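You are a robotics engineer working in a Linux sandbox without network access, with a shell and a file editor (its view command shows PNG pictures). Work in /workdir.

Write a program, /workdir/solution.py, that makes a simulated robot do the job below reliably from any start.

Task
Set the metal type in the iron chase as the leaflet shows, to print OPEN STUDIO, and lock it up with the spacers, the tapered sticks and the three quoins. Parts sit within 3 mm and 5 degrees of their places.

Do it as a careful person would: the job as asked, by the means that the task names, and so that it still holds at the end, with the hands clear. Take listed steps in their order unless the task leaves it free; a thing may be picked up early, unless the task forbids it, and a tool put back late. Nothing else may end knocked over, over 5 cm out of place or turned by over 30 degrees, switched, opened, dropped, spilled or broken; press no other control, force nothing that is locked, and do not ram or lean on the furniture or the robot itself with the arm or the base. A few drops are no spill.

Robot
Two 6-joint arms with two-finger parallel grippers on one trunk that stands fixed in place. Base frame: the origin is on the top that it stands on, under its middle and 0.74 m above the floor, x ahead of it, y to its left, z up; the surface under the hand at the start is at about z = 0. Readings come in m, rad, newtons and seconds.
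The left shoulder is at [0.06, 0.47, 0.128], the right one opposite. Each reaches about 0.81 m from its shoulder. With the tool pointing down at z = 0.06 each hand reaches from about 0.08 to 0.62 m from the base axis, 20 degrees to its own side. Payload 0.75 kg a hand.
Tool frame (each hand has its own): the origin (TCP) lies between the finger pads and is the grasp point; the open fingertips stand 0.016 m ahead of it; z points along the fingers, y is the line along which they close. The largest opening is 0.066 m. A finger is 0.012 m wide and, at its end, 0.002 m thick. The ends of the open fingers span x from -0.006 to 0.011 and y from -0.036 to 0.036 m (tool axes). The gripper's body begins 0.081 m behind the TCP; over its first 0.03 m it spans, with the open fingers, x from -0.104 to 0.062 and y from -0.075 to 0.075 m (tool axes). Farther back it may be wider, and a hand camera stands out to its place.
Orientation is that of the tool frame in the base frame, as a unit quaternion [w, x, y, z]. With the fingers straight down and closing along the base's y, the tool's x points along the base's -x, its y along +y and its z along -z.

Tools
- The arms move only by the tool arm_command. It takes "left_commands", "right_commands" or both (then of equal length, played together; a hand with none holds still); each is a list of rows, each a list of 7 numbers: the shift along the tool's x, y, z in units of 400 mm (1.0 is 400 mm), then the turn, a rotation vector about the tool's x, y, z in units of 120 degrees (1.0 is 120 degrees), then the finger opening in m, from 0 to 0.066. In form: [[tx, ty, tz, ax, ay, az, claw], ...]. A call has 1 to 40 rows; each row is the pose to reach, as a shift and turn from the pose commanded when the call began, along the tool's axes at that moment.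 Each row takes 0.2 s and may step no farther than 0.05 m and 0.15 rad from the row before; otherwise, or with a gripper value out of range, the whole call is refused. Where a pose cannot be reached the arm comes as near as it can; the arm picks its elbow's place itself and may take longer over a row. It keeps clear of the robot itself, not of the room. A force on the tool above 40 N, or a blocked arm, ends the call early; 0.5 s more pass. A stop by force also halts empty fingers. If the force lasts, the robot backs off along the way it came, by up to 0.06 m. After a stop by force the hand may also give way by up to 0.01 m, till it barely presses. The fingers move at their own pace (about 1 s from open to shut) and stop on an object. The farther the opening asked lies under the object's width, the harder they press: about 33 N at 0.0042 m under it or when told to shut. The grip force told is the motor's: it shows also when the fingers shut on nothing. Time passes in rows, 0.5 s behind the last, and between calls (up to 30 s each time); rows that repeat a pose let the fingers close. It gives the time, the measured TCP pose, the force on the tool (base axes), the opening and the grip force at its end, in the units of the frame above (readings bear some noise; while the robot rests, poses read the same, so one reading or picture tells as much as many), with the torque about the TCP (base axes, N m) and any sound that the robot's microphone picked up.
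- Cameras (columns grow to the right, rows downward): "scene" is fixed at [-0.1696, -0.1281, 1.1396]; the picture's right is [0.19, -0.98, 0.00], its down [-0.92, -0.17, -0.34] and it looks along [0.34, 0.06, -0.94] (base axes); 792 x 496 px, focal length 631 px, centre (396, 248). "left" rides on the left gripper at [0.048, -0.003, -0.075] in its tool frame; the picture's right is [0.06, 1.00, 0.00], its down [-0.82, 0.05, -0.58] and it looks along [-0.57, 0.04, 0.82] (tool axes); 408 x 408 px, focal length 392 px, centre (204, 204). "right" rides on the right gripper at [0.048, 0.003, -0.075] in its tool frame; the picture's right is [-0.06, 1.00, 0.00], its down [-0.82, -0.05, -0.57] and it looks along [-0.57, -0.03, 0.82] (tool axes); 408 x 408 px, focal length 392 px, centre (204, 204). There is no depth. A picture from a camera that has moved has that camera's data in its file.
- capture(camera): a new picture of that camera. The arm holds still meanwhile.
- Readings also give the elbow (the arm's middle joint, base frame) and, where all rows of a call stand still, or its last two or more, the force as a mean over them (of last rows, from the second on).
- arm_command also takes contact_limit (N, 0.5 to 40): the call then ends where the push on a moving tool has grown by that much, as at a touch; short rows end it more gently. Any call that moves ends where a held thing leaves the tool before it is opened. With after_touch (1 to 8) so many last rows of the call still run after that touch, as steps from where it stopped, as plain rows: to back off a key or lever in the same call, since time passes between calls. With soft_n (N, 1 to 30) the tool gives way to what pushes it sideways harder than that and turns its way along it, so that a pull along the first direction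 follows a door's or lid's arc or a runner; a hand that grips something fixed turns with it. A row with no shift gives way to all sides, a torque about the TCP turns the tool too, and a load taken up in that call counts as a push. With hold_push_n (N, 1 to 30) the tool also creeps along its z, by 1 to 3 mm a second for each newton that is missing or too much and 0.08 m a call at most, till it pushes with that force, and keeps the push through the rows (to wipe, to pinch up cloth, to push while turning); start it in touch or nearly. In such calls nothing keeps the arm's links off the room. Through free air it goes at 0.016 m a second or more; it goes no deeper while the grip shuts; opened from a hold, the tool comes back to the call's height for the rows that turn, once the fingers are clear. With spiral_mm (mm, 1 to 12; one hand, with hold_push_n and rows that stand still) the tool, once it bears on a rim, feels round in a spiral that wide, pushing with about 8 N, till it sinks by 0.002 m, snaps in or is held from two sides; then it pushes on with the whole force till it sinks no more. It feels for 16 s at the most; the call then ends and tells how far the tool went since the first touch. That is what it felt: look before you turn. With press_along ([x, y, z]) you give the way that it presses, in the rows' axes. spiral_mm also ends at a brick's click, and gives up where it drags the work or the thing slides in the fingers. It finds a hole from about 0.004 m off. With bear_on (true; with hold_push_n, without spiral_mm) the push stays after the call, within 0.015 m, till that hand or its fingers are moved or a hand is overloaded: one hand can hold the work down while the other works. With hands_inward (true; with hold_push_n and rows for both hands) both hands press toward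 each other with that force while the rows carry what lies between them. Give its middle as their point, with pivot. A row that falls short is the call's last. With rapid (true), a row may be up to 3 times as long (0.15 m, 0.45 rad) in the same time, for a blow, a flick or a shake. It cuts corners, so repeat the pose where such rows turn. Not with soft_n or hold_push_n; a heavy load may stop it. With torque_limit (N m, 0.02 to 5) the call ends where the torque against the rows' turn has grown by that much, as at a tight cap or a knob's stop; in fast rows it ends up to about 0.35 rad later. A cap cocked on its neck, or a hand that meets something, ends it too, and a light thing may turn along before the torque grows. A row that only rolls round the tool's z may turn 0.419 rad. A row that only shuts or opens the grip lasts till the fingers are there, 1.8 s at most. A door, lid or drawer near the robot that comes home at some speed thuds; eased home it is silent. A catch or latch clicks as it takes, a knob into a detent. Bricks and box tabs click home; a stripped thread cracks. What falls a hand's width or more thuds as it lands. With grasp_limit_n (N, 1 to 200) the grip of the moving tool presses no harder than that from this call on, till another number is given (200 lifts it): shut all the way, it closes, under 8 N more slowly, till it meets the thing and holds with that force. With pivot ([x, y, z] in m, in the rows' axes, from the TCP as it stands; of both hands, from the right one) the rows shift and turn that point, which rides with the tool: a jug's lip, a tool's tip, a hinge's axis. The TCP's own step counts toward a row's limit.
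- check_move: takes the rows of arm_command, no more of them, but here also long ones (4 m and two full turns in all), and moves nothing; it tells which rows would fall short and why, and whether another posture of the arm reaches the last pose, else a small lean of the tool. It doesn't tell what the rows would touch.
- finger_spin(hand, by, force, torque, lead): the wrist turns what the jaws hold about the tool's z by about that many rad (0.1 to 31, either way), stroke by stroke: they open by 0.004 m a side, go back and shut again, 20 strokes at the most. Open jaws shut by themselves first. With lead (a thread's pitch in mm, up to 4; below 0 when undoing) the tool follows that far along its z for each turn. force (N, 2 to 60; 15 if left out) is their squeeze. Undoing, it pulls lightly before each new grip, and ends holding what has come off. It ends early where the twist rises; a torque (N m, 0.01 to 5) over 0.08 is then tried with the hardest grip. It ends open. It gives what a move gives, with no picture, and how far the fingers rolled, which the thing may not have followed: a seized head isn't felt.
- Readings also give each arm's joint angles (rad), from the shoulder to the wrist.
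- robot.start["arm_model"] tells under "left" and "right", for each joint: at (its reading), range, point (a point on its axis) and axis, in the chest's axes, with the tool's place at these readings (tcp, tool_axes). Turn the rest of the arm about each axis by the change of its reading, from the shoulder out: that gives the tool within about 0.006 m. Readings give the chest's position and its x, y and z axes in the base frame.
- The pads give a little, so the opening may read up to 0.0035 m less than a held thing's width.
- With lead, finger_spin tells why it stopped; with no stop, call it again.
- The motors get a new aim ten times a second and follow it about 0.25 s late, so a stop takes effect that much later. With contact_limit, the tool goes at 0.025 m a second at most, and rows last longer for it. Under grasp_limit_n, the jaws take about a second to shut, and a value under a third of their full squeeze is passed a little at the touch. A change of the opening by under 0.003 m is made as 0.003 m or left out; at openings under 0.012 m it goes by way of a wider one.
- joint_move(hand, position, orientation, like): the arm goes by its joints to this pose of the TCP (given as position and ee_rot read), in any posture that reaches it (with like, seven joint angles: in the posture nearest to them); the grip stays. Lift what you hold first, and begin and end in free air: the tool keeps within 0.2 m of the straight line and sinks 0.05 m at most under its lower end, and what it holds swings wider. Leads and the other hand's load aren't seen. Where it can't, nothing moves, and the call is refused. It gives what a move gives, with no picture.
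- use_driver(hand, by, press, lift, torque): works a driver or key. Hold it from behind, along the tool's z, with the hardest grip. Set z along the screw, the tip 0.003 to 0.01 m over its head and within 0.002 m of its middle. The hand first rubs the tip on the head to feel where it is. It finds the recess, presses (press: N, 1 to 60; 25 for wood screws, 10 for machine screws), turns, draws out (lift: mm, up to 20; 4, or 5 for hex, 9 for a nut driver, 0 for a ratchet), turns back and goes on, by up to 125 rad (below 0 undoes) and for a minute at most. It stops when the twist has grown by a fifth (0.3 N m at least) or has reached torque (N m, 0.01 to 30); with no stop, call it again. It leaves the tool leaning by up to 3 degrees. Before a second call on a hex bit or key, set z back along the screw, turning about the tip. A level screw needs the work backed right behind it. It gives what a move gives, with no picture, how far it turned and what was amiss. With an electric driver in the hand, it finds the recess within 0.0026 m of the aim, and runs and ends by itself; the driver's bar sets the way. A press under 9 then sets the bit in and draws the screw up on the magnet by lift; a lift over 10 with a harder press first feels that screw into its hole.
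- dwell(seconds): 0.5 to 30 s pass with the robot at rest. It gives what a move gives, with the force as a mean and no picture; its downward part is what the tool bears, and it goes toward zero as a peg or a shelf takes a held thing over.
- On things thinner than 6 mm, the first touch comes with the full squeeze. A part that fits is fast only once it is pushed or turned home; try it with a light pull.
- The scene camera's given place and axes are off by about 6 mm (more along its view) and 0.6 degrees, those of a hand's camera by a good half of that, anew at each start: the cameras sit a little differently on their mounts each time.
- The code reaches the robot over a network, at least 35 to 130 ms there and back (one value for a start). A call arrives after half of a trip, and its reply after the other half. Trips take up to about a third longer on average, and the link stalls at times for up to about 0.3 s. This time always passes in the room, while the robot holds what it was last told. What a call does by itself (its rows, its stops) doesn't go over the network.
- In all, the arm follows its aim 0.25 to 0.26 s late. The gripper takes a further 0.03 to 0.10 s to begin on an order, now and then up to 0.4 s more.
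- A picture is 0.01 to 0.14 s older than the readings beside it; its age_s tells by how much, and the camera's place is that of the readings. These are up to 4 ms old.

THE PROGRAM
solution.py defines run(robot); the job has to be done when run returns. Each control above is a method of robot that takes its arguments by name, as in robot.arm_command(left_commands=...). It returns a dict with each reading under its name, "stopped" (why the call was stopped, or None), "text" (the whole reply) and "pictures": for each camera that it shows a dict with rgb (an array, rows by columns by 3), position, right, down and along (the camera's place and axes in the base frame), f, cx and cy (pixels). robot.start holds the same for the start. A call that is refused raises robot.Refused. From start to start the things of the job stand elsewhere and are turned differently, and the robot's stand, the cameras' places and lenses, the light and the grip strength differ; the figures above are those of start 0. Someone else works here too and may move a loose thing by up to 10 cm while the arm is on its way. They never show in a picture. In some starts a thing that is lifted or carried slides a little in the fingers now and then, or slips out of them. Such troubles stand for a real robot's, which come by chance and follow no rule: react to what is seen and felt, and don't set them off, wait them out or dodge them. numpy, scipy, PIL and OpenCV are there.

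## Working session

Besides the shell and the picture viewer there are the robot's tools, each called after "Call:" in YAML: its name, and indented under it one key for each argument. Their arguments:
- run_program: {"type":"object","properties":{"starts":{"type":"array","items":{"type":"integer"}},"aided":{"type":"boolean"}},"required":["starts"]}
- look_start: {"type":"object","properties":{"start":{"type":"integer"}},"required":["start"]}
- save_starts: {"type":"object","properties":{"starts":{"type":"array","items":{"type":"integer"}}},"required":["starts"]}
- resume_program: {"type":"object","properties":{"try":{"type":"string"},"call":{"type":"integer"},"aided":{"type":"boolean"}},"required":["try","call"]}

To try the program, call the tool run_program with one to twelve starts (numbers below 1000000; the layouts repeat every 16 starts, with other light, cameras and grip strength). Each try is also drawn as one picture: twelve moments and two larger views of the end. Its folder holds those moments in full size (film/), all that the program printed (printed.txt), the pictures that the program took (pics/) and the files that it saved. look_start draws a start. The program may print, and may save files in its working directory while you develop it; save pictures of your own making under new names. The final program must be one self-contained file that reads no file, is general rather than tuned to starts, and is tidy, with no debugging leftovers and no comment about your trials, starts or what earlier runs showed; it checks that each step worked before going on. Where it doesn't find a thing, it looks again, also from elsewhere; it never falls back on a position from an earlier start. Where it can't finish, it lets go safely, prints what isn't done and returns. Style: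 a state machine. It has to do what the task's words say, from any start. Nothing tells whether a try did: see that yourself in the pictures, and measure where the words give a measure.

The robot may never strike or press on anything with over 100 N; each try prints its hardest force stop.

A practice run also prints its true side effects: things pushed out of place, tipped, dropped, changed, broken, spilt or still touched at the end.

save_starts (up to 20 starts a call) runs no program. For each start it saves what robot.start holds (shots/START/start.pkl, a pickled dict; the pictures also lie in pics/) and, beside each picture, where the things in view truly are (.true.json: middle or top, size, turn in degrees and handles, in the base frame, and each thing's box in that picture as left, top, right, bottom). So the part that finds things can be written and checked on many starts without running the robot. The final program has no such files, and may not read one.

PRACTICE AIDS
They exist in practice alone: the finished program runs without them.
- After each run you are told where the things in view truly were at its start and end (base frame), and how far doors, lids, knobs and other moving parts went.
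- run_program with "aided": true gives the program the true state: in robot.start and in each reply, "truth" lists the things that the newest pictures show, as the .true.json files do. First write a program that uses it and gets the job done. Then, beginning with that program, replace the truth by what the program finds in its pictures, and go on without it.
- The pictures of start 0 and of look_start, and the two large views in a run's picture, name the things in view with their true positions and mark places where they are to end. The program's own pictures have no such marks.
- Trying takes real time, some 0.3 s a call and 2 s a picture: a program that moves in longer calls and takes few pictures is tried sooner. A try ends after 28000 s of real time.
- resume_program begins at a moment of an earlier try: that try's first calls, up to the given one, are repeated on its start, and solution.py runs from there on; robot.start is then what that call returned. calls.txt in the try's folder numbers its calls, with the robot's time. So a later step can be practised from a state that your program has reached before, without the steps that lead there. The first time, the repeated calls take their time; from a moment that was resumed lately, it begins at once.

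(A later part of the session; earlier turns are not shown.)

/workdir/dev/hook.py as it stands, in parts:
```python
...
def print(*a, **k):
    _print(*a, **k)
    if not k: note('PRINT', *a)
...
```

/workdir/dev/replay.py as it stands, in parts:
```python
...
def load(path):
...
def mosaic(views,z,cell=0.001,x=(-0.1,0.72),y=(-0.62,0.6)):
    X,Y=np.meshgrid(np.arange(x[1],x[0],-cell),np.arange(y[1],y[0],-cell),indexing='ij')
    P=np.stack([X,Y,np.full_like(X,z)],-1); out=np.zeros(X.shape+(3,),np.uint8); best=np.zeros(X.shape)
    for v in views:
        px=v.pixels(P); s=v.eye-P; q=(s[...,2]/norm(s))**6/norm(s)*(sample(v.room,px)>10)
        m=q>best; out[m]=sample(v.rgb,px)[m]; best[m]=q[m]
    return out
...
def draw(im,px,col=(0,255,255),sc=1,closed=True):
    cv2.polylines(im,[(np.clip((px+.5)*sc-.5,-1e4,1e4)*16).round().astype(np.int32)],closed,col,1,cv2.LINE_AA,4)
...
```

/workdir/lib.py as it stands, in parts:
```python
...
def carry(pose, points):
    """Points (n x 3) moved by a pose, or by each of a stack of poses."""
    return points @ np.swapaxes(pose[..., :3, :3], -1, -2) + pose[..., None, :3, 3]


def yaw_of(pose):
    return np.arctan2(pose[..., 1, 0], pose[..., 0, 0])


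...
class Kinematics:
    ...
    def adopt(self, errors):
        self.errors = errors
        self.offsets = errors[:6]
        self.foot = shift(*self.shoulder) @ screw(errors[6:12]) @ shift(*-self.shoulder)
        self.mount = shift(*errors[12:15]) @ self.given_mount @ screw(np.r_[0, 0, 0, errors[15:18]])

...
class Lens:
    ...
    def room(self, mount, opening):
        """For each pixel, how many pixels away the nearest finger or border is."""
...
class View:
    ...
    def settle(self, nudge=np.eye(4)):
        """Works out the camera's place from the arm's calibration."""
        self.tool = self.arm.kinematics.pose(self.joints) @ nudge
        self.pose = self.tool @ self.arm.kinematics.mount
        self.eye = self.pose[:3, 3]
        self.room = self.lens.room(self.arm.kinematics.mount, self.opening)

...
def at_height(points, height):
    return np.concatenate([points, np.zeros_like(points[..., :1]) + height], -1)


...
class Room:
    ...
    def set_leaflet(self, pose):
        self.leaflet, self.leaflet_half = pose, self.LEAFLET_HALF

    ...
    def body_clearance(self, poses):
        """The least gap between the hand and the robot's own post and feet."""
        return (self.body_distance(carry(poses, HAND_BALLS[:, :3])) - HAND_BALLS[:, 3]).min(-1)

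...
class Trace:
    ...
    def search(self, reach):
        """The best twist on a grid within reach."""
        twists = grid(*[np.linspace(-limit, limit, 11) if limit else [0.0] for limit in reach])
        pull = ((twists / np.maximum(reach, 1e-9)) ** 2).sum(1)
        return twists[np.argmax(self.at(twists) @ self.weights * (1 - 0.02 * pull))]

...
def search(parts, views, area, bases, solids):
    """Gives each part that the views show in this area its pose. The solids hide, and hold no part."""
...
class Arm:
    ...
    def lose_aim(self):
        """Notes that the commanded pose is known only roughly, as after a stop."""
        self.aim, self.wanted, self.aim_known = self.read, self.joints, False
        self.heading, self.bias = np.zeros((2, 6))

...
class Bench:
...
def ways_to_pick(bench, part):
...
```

```bash
cd /workdir && cat src/80_job.py dev/hook.py dev/replay.py dev/res.py dev/sum.sh build.sh
```

```text
# ---------------------------------------------------------------------------------------------
# The state machine. Each state is a method that returns the next one
# ---------------------------------------------------------------------------------------------

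class Job:
    HOME = 0.9 * MM
    NEAR_ENOUGH = 2.0 * MM

    def __init__(self, robot):
        self.bench = Bench(robot)
        self.done = []
        self.arm = self.bench.arms[0]
        self.part = self.carry = self.opening = None
        self.holding = False
        self.pushes = [0, 0]
        self.troubles = 0
        self.last_seen = np.array([0.3, 0, 0])

    def run(self, state):
        while state:
            try:
                state = state()
            except Trouble as trouble:
                print(f'Trouble: {trouble}.')
                self.troubles += 1
                state = self.recover if self.troubles < 8 else None

    def survey(self):
        """Calibrates the arms, and finds the leaflet, the chase and the parts."""
        bench = self.bench
        views = [view for arm in bench.arms for view in bench.survey(arm)]
        calibrate(bench.arms, views)
        leaflet, _ = find_leaflet(views)
        if leaflet is not None:
            bench.room.set_leaflet(leaflet)
        search([bench.chase] + bench.parts, views, TABLE, [0], bench.solids())
        missing = [thing for thing in [bench.chase] + bench.parts if thing.pose is None]
        if missing:
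            print('missing', [thing.name for thing in missing])
            seen = np.any([coverage(view.arm, view.tool, TABLE_CELLS, 40) for view in views], 0)
            views += list(bench.scan(1.0 - seen, 0.17))
            search(missing, views, TABLE, [0], bench.solids())
        return self.choose

    def choose(self):
        """Takes up the next part of the leaflet, and decides what it needs."""
        bench = self.bench
        part = next((part for part in bench.parts if part not in self.done), None)
        if part is None:
            return self.finish
        if part is not self.part:
            self.part, self.pushes = part, [0, 0]
        if any(thing.pose is None for thing in [bench.chase] + bench.parts):
            return self.seek
        if self.in_lane(part):
            return self.inspect
        self.carry = plan_carry(bench, part)
        self.arm, part.pose = self.carry.arm, self.carry.pose
        note('plan', part.name, self.carry)
        return self.pick

    def offset(self, part):
        """How far each corner of a part lies from its place, in the chase's axes."""
        corners = at_height(part.shape.outline, 0)
        return (carry(inverse(self.bench.chase.pose) @ part.pose, corners) - carry(part.place, corners))[:, :2]

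    def in_lane(self, part):
        """Whether a part lies where pushes can bring it home."""
        if not self.bench.in_chase(part):
            return False
        if part.reversible and abs(yaw_of(inverse(self.bench.chase.pose) @ part.pose)) > np.pi / 2:
            part.pose = part.pose @ HALF_TURN
        askew = abs(yaw_of(inverse(self.bench.chase.pose) @ part.pose))
        return askew < 15 * DEG and norm(set_backs(part)[:, :2] - self.offset(part).mean(0)).min() < 6 * MM

    def seek(self):
        """Looks for the things that are not where they were."""
        bench = self.bench
        missing = [thing for thing in [bench.chase] + bench.parts if thing.pose is None]
        for reach in (0.13, 1.0):
            area = np.clip(self.last_seen[:2] + np.array([[-reach], [reach]]) * 1.3, *TABLE)
            views = list(bench.scan(1.0 * (norm(TABLE_CELLS - self.last_seen) < reach), 0.15))
            found = search(missing, views, area, [0, FLOOR], bench.solids())
            note('seek', len(views), {name: [round(float(score), 2) for score, _, _ in found[name]] for name in found})
            missing = [thing for thing in missing if thing.pose is None]
            if not missing:
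                return self.choose
        print('not found: ' + ', '.join(thing.name for thing in missing))
        return self.finish

    def lose(self, part):
        note('LOST', part.name, part.pose[:3, 3] / MM)
        self.last_seen, part.pose = part.pose[:3, 3], None
        return self.choose

    def pick(self):
        bench, arm, part, grasp = self.bench, self.arm, self.part, self.carry.grasp
        bench.travel(arm, raised(part.pose @ grasp.hold, 0.055), WIDE_OPEN)
        if not bench.measure(part, arm.look(), 5 * MM):
            return self.lose(part)
        opening = pick_opening(grasp, part.pose, bench.solids(part))
        if opening is None or np.isinf(grasp.strain(bench, arm, part.pose)):
            return self.choose
        tool = part.pose @ grasp.hold
        arm.glide(raised(tool, 0.037), opening=opening)
        arm.trim(1.2 * MM, 3 * MM)
        stopped = arm.glide(tool, contact_limit=20)
        if stopped:
            raise Trouble(f'the fingers met something over the {part.name}: {stopped}')
        arm.trim(1.5 * MM, 1.5 * MM)
        arm.grip(0)
        note('grip', arm, grasp.width)
        if abs(arm.width + MM - grasp.width) > 3.5 * MM:
            arm.grip(opening)
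            raise Trouble(f'the {part.name} was not gripped')
        held = inverse(arm.pose) @ part.pose
        held[1, 3] = inverse(grasp.hold)[1, 3]
        self.carry.grasp = replace(grasp, hold=inverse(held))
        self.holding = True
        return self.bring

    def bring(self):
        """Lifts the part, carries it over its goal and measures how it lies in the fingers."""
        bench, arm, part, grasp = self.bench, self.arm, self.part, self.carry.grasp
        if arm.glide(shift(z=CARRY_HEIGHT - part.pose[2, 3]) @ arm.goal):
            raise Trouble(f'the {part.name} could not be lifted')
        stage = self.carry.stage
        drop = landing(bench, part, grasp).drop if stage is None else stage
        middles = np.linspace(-1, 1, 7)[:, None] * np.diag(np.ptp(part.shape.outline, axis=0) / 2).max(0) * (
            np.ptp(part.shape.outline, axis=0) == np.ptp(part.shape.outline, axis=0).max())
        load = np.c_[carry(inverse(grasp.hold), at_height(middles, part.shape.height / 2)), np.full(7, 0.016)]
        bench.travel(arm, grasp.carrying(drop), load=load)
        view = arm.look()
        closing = np.abs(grasp.hold[:3, 1]).round()
        reach = np.r_[(1 - closing) * 5 * MM, closing * min(8 * MM / part.shape.radius, 14 * DEG)]
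        expected = view.tool @ inverse(grasp.hold)
        fit = fit_shape(part.shape, expected, [view], NO_SOLIDS, reach,
                        np.r_[1 * MM, 1 * MM, 1 * MM, 1 * DEG, 1 * DEG, 2 * DEG] + reach / 4)
        note('held', fit, expected, arm)
        slid = unscrew(inverse(expected) @ fit.pose)
        if fit.score > 0.45 and norm(slid[:3] * (1 - closing)) > 3.5 * MM:
            self.carry.grasp = replace(grasp, hold=shift(*-slid[:3] * (1 - closing)) @ grasp.hold)
        part.pose = view.tool @ inverse(self.carry.grasp.hold)
        if stage is None and not bench.measure_chase(view):
            raise Trouble('the chase is not where it was')
        return self.put_down

    def put_down(self):
        bench, arm, part, grasp = self.bench, self.arm, self.part, self.carry.grasp
        spot = landing(bench, part, grasp) if self.carry.stage is None else Landing(self.carry.stage, self.carry.stage)
        drop, rest = spot.drop, spot.rest
        note('room', spot.room / MM)
        arm.glide(shift(z=0.036 - drop[2, 3]) @ drop @ grasp.hold)
        arm.trim(0.9 * MM, 3 * MM)
        note('over', arm)
        stopped = arm.glide(shift(z=2 * MM) @ drop @ grasp.hold, contact_limit=20)
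        note('down', arm)
        if stopped or arm.miss[2] < -6 * MM:
            raise Trouble(f'the {part.name} met something on its way down: {stopped}')
        slide = (rest - drop)[:3, 3]
        beyond = slide / max(norm(slide), MM) * 1.5 * MM * (part.wedge is None)
        arm.glide(shift(*beyond + (0, 0, 1.5 * MM)) @ rest @ grasp.hold, step=5 * MM)
        note('slid', arm)
        arm.grip(grasp.width + LET_GO)
        self.holding, part.pose = False, rest
        arm.glide(raised(arm.goal))
        return self.inspect if self.carry.stage is None else self.choose

    def inspect(self):
        """Measures the part in the chase, and decides whether it needs a push."""
        bench, part = self.bench, self.part
        for arm in sorted(bench.arms, key=lambda arm: arm is not self.arm):
            tool = bench.close_up(arm, part)
            if tool is not None:
                break
        else:
            raise Trouble(f'the {part.name} cannot be seen in the chase')
        self.arm = arm
        bench.travel(arm, tool, WIDE_OPEN)
        view = arm.look()
        if not bench.measure_chase(view):
            raise Trouble('the chase is not where it was')
        if not bench.measure(part, view, 5 * MM):
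            return self.lose(part)
        note('offset', self.offset(part))
        return self.push if self.in_lane(part) else self.choose

    def push(self):
        bench, part = self.bench, self.part
        offset = self.offset(part)
        axes = [0, 1] if part.wedge is None else [int(np.argmax(part.wedge))]
        lags = offset.max(0) if part.wedge is None else offset.mean(0) + 0.3 * MM + 0.01 * (sum(self.pushes) == 0)
        axes = [axis for axis in axes if lags[axis] > (self.HOME if self.pushes[axis] < 2 else self.NEAR_ENOUGH)]
        if not axes:
            self.done.append(part)
            return self.choose
        axis = max(axes, key=lambda axis: lags[axis])
        if self.pushes[axis] >= 5:
            raise Trouble(f'the {part.name} does not go home')
        way = -bench.chase.pose[:3, axis]
        plans = [plan_push(bench, arm, part, way) for arm in bench.arms]
        push = min(filter(None, plans), key=lambda push: push.cost + 2 * (push.arm is not self.arm), default=None)
        if push is None:
            raise Trouble(f'no room to push the {part.name}')
        arm = self.arm = push.arm
        self.pushes[axis] += 1
        note('push', axis, push)
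        bench.travel(arm, raised(push.start, 0.04), 0)
        arm.trim(0.9 * MM, 3 * MM)
        stopped = arm.glide(push.start, contact_limit=20)
        note('behind', arm)
        if stopped or arm.miss[2] < -5 * MM:
            raise Trouble(f'the fingers met something behind the {part.name}: {stopped}')
        if part.wedge is None:
            beyond = (3.5 + 1.5 * self.pushes[axis]) * MM * way - 2.5 * MM * bench.chase.pose[:3, 1 - axis] * (np.ptp(part.shape.outline[:, 1 - axis]) < 0.05)
        else:
            beyond = (1.5 + 1.5 * self.pushes[axis]) * MM * way
        arm.glide(shift(*beyond) @ push.end, step=4 * MM)
        note('pushed', arm, float((push.end @ FINGERTIPS - arm.pose @ FINGERTIPS)[:3, 3] @ way / MM))
        reached = (arm.pose @ FINGERTIPS - push.end @ FINGERTIPS)[:3, 3] @ way
        arm.glide(shift(*way * (reached - 3 * MM)) @ push.end)
        arm.glide(raised(arm.goal))
        part.pose = shift(*(push.end - push.touch)[:3, 3] + way * min(0, reached + MM)) @ part.pose
        return self.inspect

    def recover(self):
        arm, part = self.arm, self.part
        arm.glide(raised(arm.goal, 0.056))
        if not self.holding:
            return self.choose
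        part.pose = arm.pose @ inverse(self.carry.grasp.hold)
        if arm.width < 3 * MM:
            self.holding = False
            return self.lose(part)
        self.carry.stage = nearest_stage(self.bench, arm, part, self.carry.grasp)
        return self.bring

    def finish(self):
        for arm in self.bench.arms:
            self.bench.park(arm)
        return None


def run(robot):
    job = Job(robot)
    job.run(job.survey)


# ======== development hook ========
import pickle as _pickle, time as _time
np.set_printoptions(precision=1, suppress=True, linewidth=200)
REC = []
FITS = []
_LOG = open('log.txt', 'w')
class _Rec:
    def __init__(s, robot):
        s._r = robot; s.Refused = robot.Refused; s.start = robot.start; REC.append(('start', {}, robot.start))
    def __getattr__(s, name):
        def call(**kw):
            try: r = getattr(s._r, name)(**kw)
            except s.Refused as e:
                REC.append((name, kw, ('refused', str(e)))); note('REFUSED', name, str(e)); raise
            REC.append((name, kw, r))
            if r.get('stopped'): note('STOPPED', r['stopped'])
            for k in r:
                if name != 'check_move' and not (k.startswith(('left', 'right', 'chest')) and 'reach' not in k or k in ('stopped', 'text', 'clock', 'pictures')): note('EXTRA', k, r[k])
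            return r
        return call
def note(*items):
    out = []
    for k, a in enumerate(items):
        if isinstance(a, Fit):
            e = unscrew(inverse(items[k + 1]) @ a.pose)
            out.append(f'b{a.body:.2f} m{a.mark:.2f} d{e[:3] / MM}{e[3:] / DEG} sd{(a.doubt[:3] / MM).max():.2f}')
            FITS.append((len(REC) - 1, items[0], a, items[k + 1]))
        elif isinstance(a, Arm): out.append(f'{a.hand[0]} miss{a.miss / MM} F{a.force} w{a.width / MM:.1f}')
        elif isinstance(a, Carry):
            g = a.grasp; out.append(f'{a.arm.hand} cost{a.cost:.1f} w{g.width / MM:.0f} lean{np.degrees(np.arccos(-g.hold[2, 2])):.0f} ' + ('' if a.stage is None else f'stage{a.stage[:2, 3] / MM}'))
        elif isinstance(a, Push): out.append(f'{a.arm.hand} cost{a.cost:.1f} lean{np.degrees(np.arccos(-a.start[2, 2])):.0f} face{(a.end - a.start)[:3, 3] @ a.start[:3, :3] / MM} way{(a.end - a.start)[:2, 3] / MM}')
        elif isinstance(a, np.ndarray) and a.shape == (4, 4): pass
        elif isinstance(a, np.ndarray) and a.shape == (4, 2): out.append(f'mean{a.mean(0) / MM} max{a.max(0) / MM}')
        elif isinstance(a, float): out.append(f'{a:.4g}')
        else: out.append(str(a))
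    print(len(REC) - 1, *out, file=_LOG, flush=True)
_print = print
def print(*a, **k):
    _print(*a, **k)
    if not k: note('PRINT', *a)
_Job = Job
SNAPS = {}
class Job(_Job):
    def __init__(s, robot):
        super().__init__(robot); global JOB; JOB = s
    def choose(s):
        b = s.bench
        SNAPS[len(REC) - 1] = dict(poses=[p.pose for p in [b.chase] + b.parts], done=[b.parts.index(p) for p in s.done])
        return super().choose()
def restore(robot, path, call):
    """A job as it stood at a call of an earlier try (for resume_program)."""
    d = _pickle.load(open(f'/workdir/runs/{path}/rec.pkl', 'rb'))
    robot.start = d['rec'][0][2]; REC[:] = d['rec'][:call + 1]; FITS.clear()
    job = Job(robot); b = job.bench; snap = d['snaps'][call]
    last = [r for _, _, r in REC if isinstance(r, dict) and 'left_position' in r][-1]
    for a, e, w in zip(b.arms, d['errors'], d['wood']):
        a.kinematics.adopt(e); a.wood = w; a.take(last); a.lose_aim()
    for p, pose in zip([b.chase] + b.parts, snap['poses']): p.pose = pose
    job.done = [b.parts[k] for k in snap['done']]; b.room.set_leaflet(d['leaflet'])
    return job
_run = run
def run(robot):
    t = _time.time()
    try: (globals().get('experiment') or _run)(_Rec(robot))
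    finally:
        _pickle.dump(dict(rec=REC, fits=[(n, k, (f.pose, f.body, f.mark), p) for n, k, f, p in FITS],
                          errors=[a.kinematics.errors for a in JOB.bench.arms], wood=[a.wood for a in JOB.bench.arms],
                          poses=[p.pose for p in [JOB.bench.chase] + JOB.bench.parts], leaflet=JOB.bench.room.leaflet, snaps=SNAPS), open('rec.pkl', 'wb'))
        print('real %.0f s, cpu %.0f s, done %d' % (_time.time() - t, _time.process_time(), len(JOB.done)))
"""Rebuild arms and views from a recorded run."""
import sys,pickle,re
sys.path.insert(0,'/workdir')
from lib import *
np.set_printoptions(precision=3, suppress=True, linewidth=200)
class Stub:
    class Refused(Exception): pass
Bench.allows=lambda b,arm,tool,o: b.room.body_clearance(tool)>0.02
def load(path):
    d=pickle.load(open(path+'/rec.pkl','rb')); rec=d['rec']
    r=Stub(); r.start=rec[0][2]
    arms={h:Arm(r,h) for h in ('left','right')}; views=[]
    for n,(name,kw,rep) in enumerate(rec[1:],1):
        if isinstance(rep,tuple): continue
        if name=='capture':
            if kw['camera'] in arms:
                v=View(arms[kw['camera']],rep['pictures'][kw['camera']]); v.n=n; views.append(v)
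        elif 'left_position' in rep:
            for a in arms.values(): a.take(rep)
    return list(arms.values()),views,d
def mosaic(views,z,cell=0.001,x=(-0.1,0.72),y=(-0.62,0.6)):
    X,Y=np.meshgrid(np.arange(x[1],x[0],-cell),np.arange(y[1],y[0],-cell),indexing='ij')
    P=np.stack([X,Y,np.full_like(X,z)],-1); out=np.zeros(X.shape+(3,),np.uint8); best=np.zeros(X.shape)
    for v in views:
        px=v.pixels(P); s=v.eye-P; q=(s[...,2]/norm(s))**6/norm(s)*(sample(v.room,px)>10)
        m=q>best; out[m]=sample(v.rgb,px)[m]; best[m]=q[m]
    return out
def loadcal(path):
    arms,views,d=load(path); e,tools,wood,n=pickle.load(open(path+'/cal.pkl','rb'))
    for a,x,w in zip(arms,e,wood): a.kinematics.adopt(x); a.wood=w
    for v,t,k in zip(views,tools,n): v.settle(inverse(v.arm.kinematics.pose(v.joints))@t); v.matches=k
    return arms,views,d
def draw(im,px,col=(0,255,255),sc=1,closed=True):
    cv2.polylines(im,[(np.clip((px+.5)*sc-.5,-1e4,1e4)*16).round().astype(np.int32)],closed,col,1,cv2.LINE_AA,4)
def big(rgb,sc,gamma=1): return cv2.resize((255*(rgb/255.)**gamma).astype(np.uint8),None,fx=sc,fy=sc,interpolation=cv2.INTER_CUBIC)

def experiment(robot):
    job = restore(robot, '009_start0', 744); job.run(job.choose)
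#!/bin/bash
# short digest of run logs
for r in "$@"; do echo "== $r: pushes $(grep -c ' push ' $r/log.txt) stages $(grep -c 'stage' $r/log.txt)"; grep -a "PRINT\|EXTRA\|LOST\|seek\|REFUSED" $r/log.txt | cut -c1-170 | uniq -f1 | head -${N:-14}; done
#!/bin/bash
# usage: build.sh [dev files...]
cd /workdir; cat src/*.py > lib.py; cat lib.py "$@" > solution.py; python3 -m py_compile solution.py; wc -l solution.py
```

```bash
cd /workdir && ls runs/017_start1 runs/017_start1/film | head -40; grep -av "EXTRA" runs/017_start1/log.txt | tail -48 | cut -c1-150
```

```text
runs/017_start1:
calls.txt
film
film.png
log.txt
pics
printed.txt
rec.pkl
solution.py

runs/017_start1/film:
00_0s.png
01_38s.png
02_74s.png
03_133s.png
04_191s.png
05_270s.png
06_342s.png
07_477s.png
08_657s.png
09_811s.png
10_947s.png
11_1097s.png
605 down r miss[0.7 0.4 0.5] F[-0.2  1.2  2.4] w35.4
606 slid r miss[0.3 0.2 0.8] F[-5.  -7.4 -1.7] w35.4
610 chase b0.84 m0.79 d[0.1 0.1 0. ][-0.  0.  0.] sd0.23
610 green quoin b0.92 mnan d[-0. -0.  0.][0.  0.  0.1] sd0.15 0.9999
610 offset mean[ 9.  -0.6] max[ 9.  -0.6]
610 push 0 right cost1.1 lean5 face[13.4  0.5  1.3] way[13.5  0.8]
612 behind r miss[-0.7  0.6  0.5] F[0.2 0.3 3.8] w0.0
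613 pushed r miss[1.6 0.  0.3] F[-5.5 -6.3  0.1] w0.0 -1.436
617 chase b0.82 mnan d[-0.4 -0.3 -0. ][-0.  0.  0.] sd0.31
617 green quoin b0.84 mnan d[-1.5 -0.3 -0. ][ 0.   0.  -0.2] sd0.17 0.9999
617 offset mean[-1.5 -0.3] max[-1.5 -0.3]
617 plan red quoin right cost0.5 w36 lean0 
620 red quoin b0.95 mnan d[ 0.2 -0.1 -0. ][0.  0.  0.4] sd0.13 0.9997
623 grip r miss[-0.2  1.2  1.6] F[-1.6  0.1  4.4] w35.4 0.036
627 held b0.95 mnan d[ 0.3  0.1 -1.1][-0.   1.6  0. ] sd0.98 r miss[0.7 1.1 1.6] F[-3.3 -6.8 -0.4] w35.4
627 chase bnan mnan d[0.7 0.  0. ][ 0. -0. -0.] sd1.80
627 room 2.777
628 over r miss[0.5 0.4 0.5] F[0.9 1.8 3. ] w35.4
629 down r miss[0.4 0.8 1.1] F[-0.2  1.6  2.4] w35.4
630 slid r miss[-0.9  1.   1.1] F[ -3.2 -11.6   0.5] w35.4
634 chase b0.75 mnan d[ 0.2 -0.  -0. ][-0.  0. -0.] sd0.44
634 red quoin b0.86 mnan d[-1.4  0.8  0. ][0.  0.  0.1] sd0.14 0.9924
634 offset mean[-2.6 20.8] max[-2.6 20.8]
634 push 1 right cost1.3 lean0 face[-25.3   2.7  -0. ] way[-5.1 24.9]
636 behind r miss[ 0.   0.5 -0.1] F[-0.6  1.4  2.8] w0.0
637 pushed r miss[-1.7  1.7 -0.5] F[ -3.6 -12.1   0.7] w0.0 -1.155
641 chase b0.91 mnan d[ 0.1 -0.  -0. ][ 0. -0.  0.] sd0.64
641 red quoin b0.88 mnan d[-0.6 -1.6  0. ][-0.   0.   0.3] sd0.14 0.9989
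641 offset mean[-0.6 -1.6] max[-0.5 -1.5]
642 plan blue quoin right cost0.4 w36 lean10 
645 blue quoin b0.96 mnan d[ 0.1 -0.1 -0. ][-0.   0.   0.1] sd0.14 0.9995
648 grip r miss[-1.2  0.1  0.6] F[0.  0.4 4.4] w35.4 0.036
652 held b0.90 mnan d[-0.2 -0.   0.5][ 0.1 -0.5 -0.1] sd0.43 r miss[0.5 2.2 2. ] F[-2.5 -6.9 -1.5] w35.4
652 chase bnan mnan d[-0.   0.4 -0. ][-0.   0.   0.1] sd1.80
652 room 3.5
655 over r miss[ 0.1 -0.7  0.6] F[-1.2 -4.3 -0.5] w35.4
656 down r miss[ 0.3 -0.  -0.4] F[0.8 1.9 2.9] w35.4
657 slid r miss[-0.4  0.4  0.5] F[-1.9 -9.1 -2.7] w35.4
661 chase b0.84 mnan d[-0.1 -0.  -0. ][-0.  0.  0.] sd1.80
661 blue quoin b0.94 mnan d[-0.4  0.5 -0. ][ 0.  -0.  -0.1] sd0.17 0.9987
661 offset mean[-0.9  9.5] max[-0.9  9.5]
661 push 1 right cost1.1 lean5 face[13.9 -0.9  1.3] way[-2.2 13.8]
669 behind r miss[ 1.1 -0.4 -0.5] F[0.5 2.  2.1] w0.0
670 pushed r miss[-1.7  1.5  0.6] F[-2.2 -8.7  1.2] w0.0 -1.347
674 chase b0.84 mnan d[-0.1  0.  -0. ][-0.   0.  -0.1] sd0.38
674 blue quoin b0.96 mnan d[-0.6 -1.4 -0. ][-0.   0.   0.1] sd0.14 0.9975
674 offset mean[-0.6 -1.4] max[-0.6 -1.4]
676 PRINT real 441 s, cpu 80 s, done 20
```

```bash
cd /workdir && grep -av "EXTRA" runs/017_start3/log.txt | tail -50 | cut -c1-170
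```

```text
522 chase b0.79 mnan d[ 0.1 -0.4 -0. ][ 0. -0.  0.] sd0.37
522 T block b0.87 m0.65 d[-0.6 -0.3 -0. ][-0.  0. -0.] sd0.11 0.9967
522 offset mean[ 9.4 -0.3] max[ 9.5 -0.3]
522 push 0 right cost1.0 lean5 face[13.9  0.3  1.3] way[14.  0.]
527 behind r miss[-0.1 -1.3 -0. ] F[0.3 1.1 3.7] w0.0
528 pushed r miss[ 5.1 -1.   0.7] F[-4.9 -9.   1.1] w0.0 0.1052
532 chase b0.91 mnan d[-0.5  0.1 -0. ][-0.  0.  0.] sd1.17
532 T block b0.72 m0.56 d[ 0.4 -0.  -0. ][-0.   0.   0.1] sd0.15 0.9932
532 offset mean[ 0.4 -0. ] max[0.4 0. ]
532 plan S block left cost1.1 w25 lean10 
536 S block b0.85 m0.72 d[ 0.4 -0.4  0. ][ 0.  -0.   0.5] sd0.09 0.9876
540 grip l miss[-0.1  0.3  0.9] F[ 4.4 -0.4  6.1] w24.4 0.025
545 held b0.81 m0.76 d[-0.  -0.1  0.8][ 0.4 -0.8 -0.1] sd0.32 l miss[ 0.6 -1.5  2.2] F[-7.2 18.  -3.4] w24.4
545 chase b0.77 mnan d[-0.   0.2 -0. ][-0.   0.  -0.1] sd0.76
545 room 3.5
548 over l miss[-0.1  0.5  0.1] F[-0.2 -0.3 -6.1] w24.4
549 STOPPED stopped in row 1 (left hand): the force on the tool changed by as much as was asked; the commanded pose now lies on the row's line, as far along as the tool g
549 down l miss[0. 0. 0.] F[ 0.   1.  -2.1] w24.4
549 PRINT Trouble: the S block met something on its way down: stopped in row 1 (left hand): the force on the tool changed by as much as was asked; the commanded pose now 
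554 held b0.55 m0.80 d[ 0.1 -0.1  1.2][ 0.4 -1.1 -0. ] sd0.31 l miss[1.8 0.9 7.3] F[  1.1 -15.6  -4.4] w24.4
554 room 3.5
559 over l miss[-1.2 -0.6 -0.1] F[-2.6 16.2 -4.1] w24.4
560 down l miss[-0.5  0.3 -2.6] F[ 0.3 -2.2  1.9] w24.4
561 slid l miss[-0.8 -0.1 -2. ] F[ 0.2 -2.   1.3] w24.4
566 plan S block right cost0.6 w42 lean0 
569 S block b0.82 m0.64 d[-0.7 -1.6  0. ][-0.   0.   0.4] sd0.08 0.9888
575 grip r miss[-0.5 -0.2 -0.3] F[1.1 2.9 7.5] w41.4 0.042
578 held b0.51 m0.59 d[ 0.  -0.1  1.3][-1.6  0.  -0.7] sd0.29 r miss[1.8 0.7 4.2] F[-3.8 -9.5 -2.6] w41.4
578 chase b0.81 mnan d[ 0.3 -0.8  0. ][-0.   0.   0.1] sd0.58
578 room 3.5
581 over r miss[0.2 0.3 1.2] F[ 0.8  0.8 -5.6] w41.4
582 down r miss[ 0.   0.8 -0.1] F[0.7 0.7 1.8] w41.4
583 slid r miss[-0.6  2.1  1.3] F[ -4.9 -11.3  -1.4] w41.4
587 chase b0.87 m0.96 d[-0.   0.9 -0. ][0.  0.  0.1] sd0.36
587 S block b0.78 m0.82 d[-1.  -0.3  0. ][-0.  -0.  -0.7] sd0.10 0.9806
587 offset mean[ 9.  -0.3] max[ 9.2 -0.1]
587 push 0 right cost1.2 lean5 face[13.4  0.6  1.3] way[13.5 -0.3]
590 behind r miss[0.6 0.2 0.5] F[0.6 0.4 2.6] w0.0
591 pushed r miss[ 5.2 -0.2  1.2] F[-5.4 -8.3  0.4] w0.0 0.1982
595 chase b0.79 mnan d[-0.2 -0.5 -0. ][-0.   0.  -0.2] sd0.33
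595 S block b0.76 m0.86 d[ 0.2 -0.4  0. ][ 0.  -0.   0.3] sd0.11 0.9746
595 offset mean[ 0.2 -0. ] max[0.3 0.1]
607 PRINT Trouble: no way to bring the short stick to its place.
620 PRINT Trouble: no way to bring the short stick to its place.
633 PRINT Trouble: no way to bring the short stick to its place.
646 PRINT Trouble: no way to bring the short stick to its place.
659 PRINT Trouble: no way to bring the short stick to its place.
672 PRINT Trouble: no way to bring the short stick to its place.
685 PRINT Trouble: no way to bring the short stick to its place.
685 PRINT real 494 s, cpu 158 s, done 15
```

```bash
cd /workdir && cat >> dev/replay.py <<'E'
def benchat(path,call=None):
    """A Bench as it stood at a snapshot, with all views (calibrated)."""
    arms,views,d=load(path)
    for a,e,w in zip(arms,d['errors'],d['wood']): a.kinematics.adopt(e); a.wood=w; a.lose_aim()
    for v in views: v.settle()
    b=Bench(arms[0].robot); b.arms=arms; b.room.set_leaflet(d['leaflet'])
    poses=d['poses'] if call is None else d['snaps'][max(k for k in d['snaps'] if k<=call)]['poses']
    for p,pose in zip([b.chase]+b.parts,poses): p.pose=pose
    return b,views,d
def overlay(b,views,name='view/a.png',z=0.016,cell=0.001,x=(-0.1,0.72),y=(-0.62,0.6)):
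    im=mosaic(views,z,cell,x,y)
    for p in [b.chase]+b.parts:
        if p.pose is not None:
            P=carry(p.pose,at_height(p.shape.outline,0)); draw(im,np.c_[(y[1]-P[:,1])/cell,(x[1]-P[:,0])/cell])
    cv2.imwrite(name,im[...,::-1])
E
cat > t.py <<'E'
from dev.replay import *
b,views,d=benchat('runs/017_start3',600)
overlay(b,[v for v in views if v.n<110])
p=b.parts[15]; print(p.name,p.pose[:3,3],np.degrees(yaw_of(p.pose)))
for n,(name,kw,r) in enumerate(d['rec']):
    if 595<n<608: print(n,name,(r['text'] if isinstance(r,dict) else r)[:300].replace('\n',' '))
w=ways_to_pick(b,p); print(len(w))
for x in sorted(w,key=lambda w:w.cost+w.grasp.cost)[:8]: print(x.arm.hand,x.cost,x.grasp.cost,b.room.body_clearance(x.pose@x.grasp.hold))
E
python3 t.py
```

```text
short stick [ 0.202 -0.45  -0.   ] -95.0477262534737
596 check_move right hand would fall short: row 14, 15 (row 14: the arm would meet the robot's body; short by 0.011 m and 0.052 rad; no clear posture reaches the last pose from here; it does with the tool turned by [-0.314, 0.401, -0.157] rad about the base axes)
597 check_move right hand would fall short: row 14, 15 (row 14: the arm would meet the robot's body; short by 0.016 m and 0.07 rad; no clear posture reaches the last pose from here)
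598 check_move right hand would fall short: row 14, 15 (row 14: the arm would meet the robot's body; short by 0.011 m and 0.052 rad; no clear posture reaches the last pose from here; it does with the tool turned by [-0.314, 0.401, -0.157] rad about the base axes)
599 check_move right hand would fall short: row 38, 39 (row 38: the arm would meet the robot's body; short by 0.01 m and 0.192 rad; no clear posture reaches the last pose from here; it does with the tool turned by [0.087, 0.471, -0.209] rad about the base axes)
600 check_move right hand would fall short: row 14, 15 (row 14: the arm would meet the robot's body; short by 0.006 m and 0.035 rad; no clear posture reaches the last pose from here; it does with the tool turned by [-0.157, 0.175, -0.105] rad about the base axes)
601 check_move right hand would fall short: row 20 (row 20: the arm would meet the robot's body; short by 0.038 m and 0.175 rad; no clear posture reaches the last pose from here; it does with the tool turned by [-0.157, 0.175, -0.105] rad about the base axes)
602 check_move right hand would fall short: row 14, 15 (row 14: the arm would meet the robot's body; short by 0.011 m and 0.052 rad; no clear posture reaches the last pose from here; it does with the tool turned by [-0.314, 0.401, -0.157] rad about the base axes)
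603 check_move right hand would fall short: row 14, 15 (row 14: the arm would meet the robot's body; short by 0.016 m and 0.07 rad; no clear posture reaches the last pose from here)
604 check_move right hand would fall short: row 14, 15 (row 14: the arm would meet the robot's body; short by 0.011 m and 0.052 rad; no clear posture reaches the last pose from here; it does with the tool turned by [-0.314, 0.401, -0.157] rad about the base axes)
605 check_move right hand would fall short: row 38, 39 (row 38: the arm would meet the robot's body; short by 0.01 m and 0.192 rad; no clear posture reaches the last pose from here; it does with the tool turned by [0.087, 0.471, -0.209] rad about the base axes)
606 check_move right hand would fall short: row 14, 15 (row 14: the arm would meet the robot's body; short by 0.006 m and 0.035 rad; no clear posture reaches the last pose from here; it does with the tool turned by [-0.157, 0.175, -0.105] rad about the base axes)
607 check_move right hand would fall short: row 20 (row 20: the arm would meet the robot's body; short by 0.038 m and 0.175 rad; no clear posture reaches the last pose from here; it does with the tool turned by [-0.157, 0.175, -0.105] rad about the base axes)
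8
right 1.2202918256945199 1.4264462809917355 0.0055941634861096014
right 1.386527411045798 1.556611570247934 0.0050375671583294136
right 1.1726693444434524 2.1764462809917355 0.00654661311113095
right 1.219542571596965 2.1764462809917355 0.005609148568060695
right 1.1484759070630661 2.459504132231405 0.007030481858738674
right 1.752490750848177 2.459504132231405 0.006018346073267988
right 1.1097433391545464 3.209504132231405 0.007805133216909075
right 1.6831048377176436 3.209504132231405 0.007021818353927916
```

View /workdir/view/a.png

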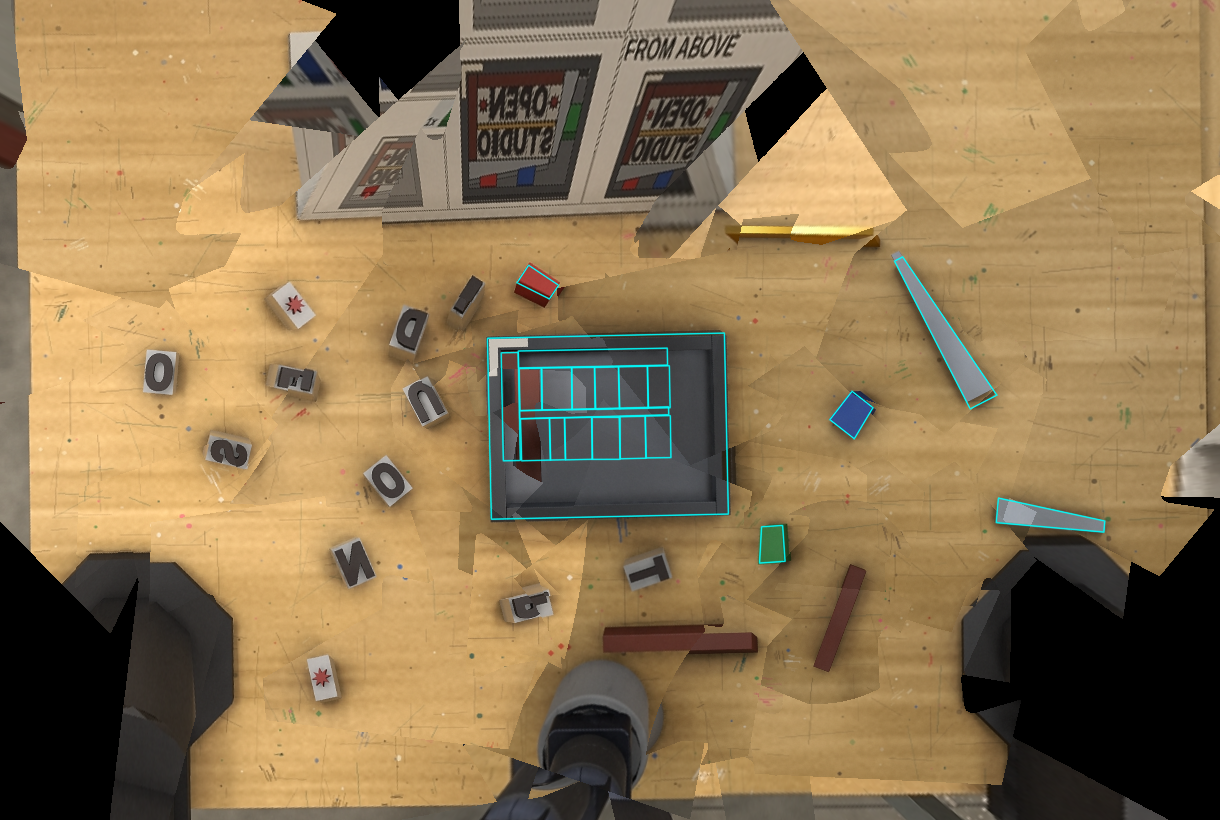

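```bash
cd /workdir && for s in 2 4; do grep -av "EXTRA" runs/017_start$s/log.txt | grep -a -B4 -A6 "left the tool" | cut -c1-260 | grep -av "PRINT"; done; cat > t.py <<'E'
from dev.replay import *
for s in (2,4):
    d=pickle.load(open(f'runs/017_start{s}/rec.pkl','rb')); rec=d['rec']
    for n,(name,kw,r) in enumerate(rec):
        if isinstance(r,dict) and r.get('stopped') and 'left the tool' in r['stopped']:
            for m in range(n-3,n+2):
                nm,k,q=rec[m]
                h='left' if 'left_commands' in k else 'right'
                if nm=='arm_command': print(s,m,nm,len(k[h+'_commands']),q['clock'],q[h+'_position'],q[h+'_width'],q[h+'_gripper_force'],[ (a,q[a]) for a in q if 'sound' in a or 'heard' in a])
            print(r['text'][:600])
E
python3 t.py
```

```text
388 offset mean[-0.3 -0.1] max[-0.2 -0.1]
388 plan thin strip right cost2.1 w8 lean10 
391 thin strip b0.88 mnan d[-0.1 -0.6 -0. ][ 0.  -0.  -0.5] sd0.50 0.5801
397 grip r miss[-1.   0.9 -0.3] F[-1.8 -1.1  4.9] w7.2 0.008
399 STOPPED stopped in row 5 (right hand): the held thing left the tool; the commanded pose is now the measured one
400 LOST thin strip [ 438.4 -254.1   96.3]
405 seek 2 {'thin strip': [0.29, 0.09]}
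467 seek 28 {'thin strip': [0.13, 0.09, 0.11, 0.18, 0.21, 0.16]}
638 offset mean[-0.4 -0. ] max[-0.4 -0. ]
638 plan short stick right cost1.7 w19 lean10 
641 short stick b0.93 mnan d[-0.9  0.1 -0. ][ 0. -0.  0.] sd0.27 0.9819
644 grip r miss[-0.2 -0.7  0. ] F[1.5 3.  6.5] w18.7 0.01876
645 STOPPED stopped in row 5 (right hand): the held thing left the tool; the commanded pose is now the measured one
646 LOST short stick [ 208.2 -295.7   51.1]
657 seek 5 {'short stick': [0.89, 0.35, 0.58, 0.54, 0.33, 0.43]}
657 plan short stick right cost1.7 w19 lean10 
659 short stick b0.89 mnan d[-0.4  0.3 -0. ][ 0.  -0.  -0.1] sd0.27 0.9861
662 grip r miss[-0.8 -0.5 -0.5] F[-0.1  1.   5.4] w18.7 0.01876
--
761 offset mean[-0.5 -0.2] max[-0.5 -0.1]
761 plan red quoin right cost4.0 w19 lean20 stage[ 315. -135.]
763 red quoin b0.85 mnan d[-0.2 -0.5  0. ][ 0.  -0.   0.7] sd0.14 0.9591
770 grip r miss[ 0.3 -0.2 -0.6] F[ 5.2  1.  -0.4] w19.0 0.0188
771 STOPPED stopped in row 5 (right hand): the held thing left the tool; the commanded pose is now the measured one
772 LOST red quoin [ 525.7 -293.9   57.2]
779 seek 3 {'red quoin': [0.92, 0.57]}
779 plan red quoin right cost3.7 w19 lean20 stage[ 315. -135.]
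781 red quoin b0.90 mnan d[ 0.2 -0.3  0. ][ 0.  -0.   0.2] sd0.17 0.9345
785 grip r miss[ 0.5 -0.5  2.3] F[2.4 0.2 5.3] w19.0 0.0188
2 396 arm_command 4 638.5 [0.4925, -0.2176, 0.0235] 0.0243 0.1 []
2 397 arm_command 1 639.5 [0.4923, -0.2178, 0.0224] 0.0072 32.8 []
2 398 arm_command 5 641.1 [0.4919, -0.2191, 0.0651] 0.0072 32.9 []
2 399 arm_command 21 643.4 [0.427, -0.2578, 0.1178] 0.0 23.0 []
2 400 arm_command 2 644.5 [0.427, -0.2574, 0.1188] 0.0 23.0 []
clock: 643.4
left_position: [0.3392, 0.4473, 0.2015]
left_ee_rot: [0.003, -0.01, 1.0, -0.01]
left_ft_force: [1.1, -0.7, 0.5]
left_wrist_torque: [-0.03, -0.02, -0.02]
left_width: 0.0661
left_gripper_force: 0.1
left_joint angles: [0.066, -0.26, 0.0, 1.939, 0.021, 1.456, 0.084]
left_elbow: [0.04, 0.471, 0.433]
right_position: [0.427, -0.2578, 0.1178]
right_ee_rot: [0.103, -0.171, 0.98, -0.021]
right_ft_force: [-1.1, -0.6, 0.8]
right_wrist_torque: [-0.03, 0.06, 0.0]
right_width: 0.0
right_gripper_force: 23.0
right_joint angles: [0.581, 0.161, 0.0, 1.756, -0.138, 1.058, 0.291]
right_elbow: [0.1489,
4 642 arm_command 3 1079.3 [0.2084, -0.3004, 0.0505] 0.0346 0.1 []
4 643 arm_command 4 1081.2 [0.2077, -0.2994, 0.0208] 0.0346 0.1 []
4 644 arm_command 1 1082.5 [0.2078, -0.2997, 0.0207] 0.0187 33.5 []
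4 645 arm_command 5 1084.4 [0.2078, -0.3005, 0.0641] 0.0 25.6 []
4 646 arm_command 2 1085.5 [0.2096, -0.2997, 0.0717] 0.0 26.1 []
clock: 1084.4
left_position: [0.3376, 0.4423, 0.2]
left_ee_rot: [-0.005, -0.004, 0.998, -0.059]
left_ft_force: [3.3, 0.6, 1.7]
left_wrist_torque: [0.0, 0.2, -0.01]
left_width: 0.0655
left_gripper_force: 0.0
left_joint angles: [0.016, -0.257, 0.0, 1.944, 0.117, 1.464, 0.01]
left_elbow: [0.0408, 0.4698, 0.433]
right_position: [0.2078, -0.3005, 0.0641]
right_ee_rot: [-0.069, -0.612, 0.785, -0.062]
right_ft_force: [-1.3, -0.4, -2.0]
right_wrist_torque: [0.13, -0.16, 0.08]
right_width: 0.0
right_gripper_force: 25.6
right_joint angles: [0.927, -0.157, 0.0, 2.342, -0.093, 1.124, -0.351]
right_elbow: 
4 768 arm_command 1 1286.0 [0.5245, -0.3045, 0.022] 0.0348 0.1 []
4 769 arm_command 1 1286.8 [0.5246, -0.306, 0.0197] 0.0348 0.0 []
4 770 arm_command 1 1288.1 [0.5243, -0.3061, 0.0197] 0.019 32.9 []
4 771 arm_command 5 1290.0 [0.5236, -0.3066, 0.0639] 0.0 25.6 []
4 772 arm_command 2 1291.1 [0.527, -0.3058, 0.0768] 0.0 25.9 []
clock: 1290.0
left_position: [0.3366, 0.4419, 0.2002]
left_ee_rot: [-0.003, -0.004, 0.998, -0.059]
left_ft_force: [0.2, -0.1, 0.6]
left_wrist_torque: [0.01, -0.02, -0.01]
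left_width: 0.0655
left_gripper_force: 0.1
left_joint angles: [0.016, -0.262, 0.0, 1.948, 0.119, 1.461, 0.009]
left_elbow: [0.0401, 0.4699, 0.4329]
right_position: [0.5236, -0.3066, 0.0639]
right_ee_rot: [-0.134, 0.574, 0.803, 0.087]
right_ft_force: [-5.4, -1.5, -2.2]
right_wrist_torque: [0.05, -0.15, -0.09]
right_width: 0.0
right_gripper_force: 25.6
right_joint angles: [0.211, 0.572, 0.0, 1.318, 0.328, 1.318, 1.358]
right_el
```

```bash
cd /workdir && cat > dev/held.py <<'E'
"""For each carry: in-hand fit and where the part was found after being put down."""
import sys,re
for r in sys.argv[1:]:
    print('==',r); L=[l for l in open(r+'/log.txt',errors='ignore') if 'EXTRA' not in l]
    for i,l in enumerate(L):
        if ' plan ' in l: plan=l.split(' plan ')[1].strip(); name=re.split(' (left|right) ',plan)[0]
        if ' held ' in l:
            m=re.search(r'b(\S+) m(\S+) d\[(.*?)\]\[(.*?)\]',l); t=[float(x) for x in (m[3]+' '+m[4]).split()]
            nx=next((k for k in L[i+1:] if f' {name} b' in k or 'PRINT' in k),'')
            m2=re.search(r'd\[(.*?)\]\[(.*?)\]',nx); u=[float(x) for x in (m2[1]+' '+m2[2]).split()] if m2 else [9]*6
            if max(map(abs,t[:3]))>1.8 or max(map(abs,t[3:]))>3 or max(map(abs,u[:2]))>2.5: print(l.split()[0],plan[:44].ljust(44),m[1],m[2],t,'->',u[:2],u[5])
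E
python3 dev/held.py runs/017_start*
```

```text
== runs/017_start1
375 I block left cost1.4 w42 lean10              0.63 0.88 [0.0, 0.7, -4.8, -3.4, 0.0, -0.1] -> [1.5, 0.3] -0.5
== runs/017_start2
73 short spacer right cost1.5 w17 lean20        0.97 nan [0.2, 0.0, 0.1, -0.0, -0.1, -0.0] -> [-0.4, -3.1] 0.1
198 E block left cost2.6 w23 lean10              0.63 0.50 [-0.2, -0.0, 1.4, 0.0, 2.0, -0.5] -> [9, 9] 9
264 P block right cost0.6 w42 lean0              0.54 0.64 [-0.0, 0.2, 2.4, -1.9, 0.0, -0.2] -> [-1.2, 0.7] 0.2Traceback (most recent call last):
  File "/workdir/dev/held.py", line 8, in <module>
    m=re.search(r'b(\S+) m(\S+) d\[(.*?)\]\[(.*?)\]',l); t=[float(x) for x in (m[3]+' '+m[4]).split()]
                                                                               ~^^^
TypeError: 'NoneType' object is not subscriptable
```

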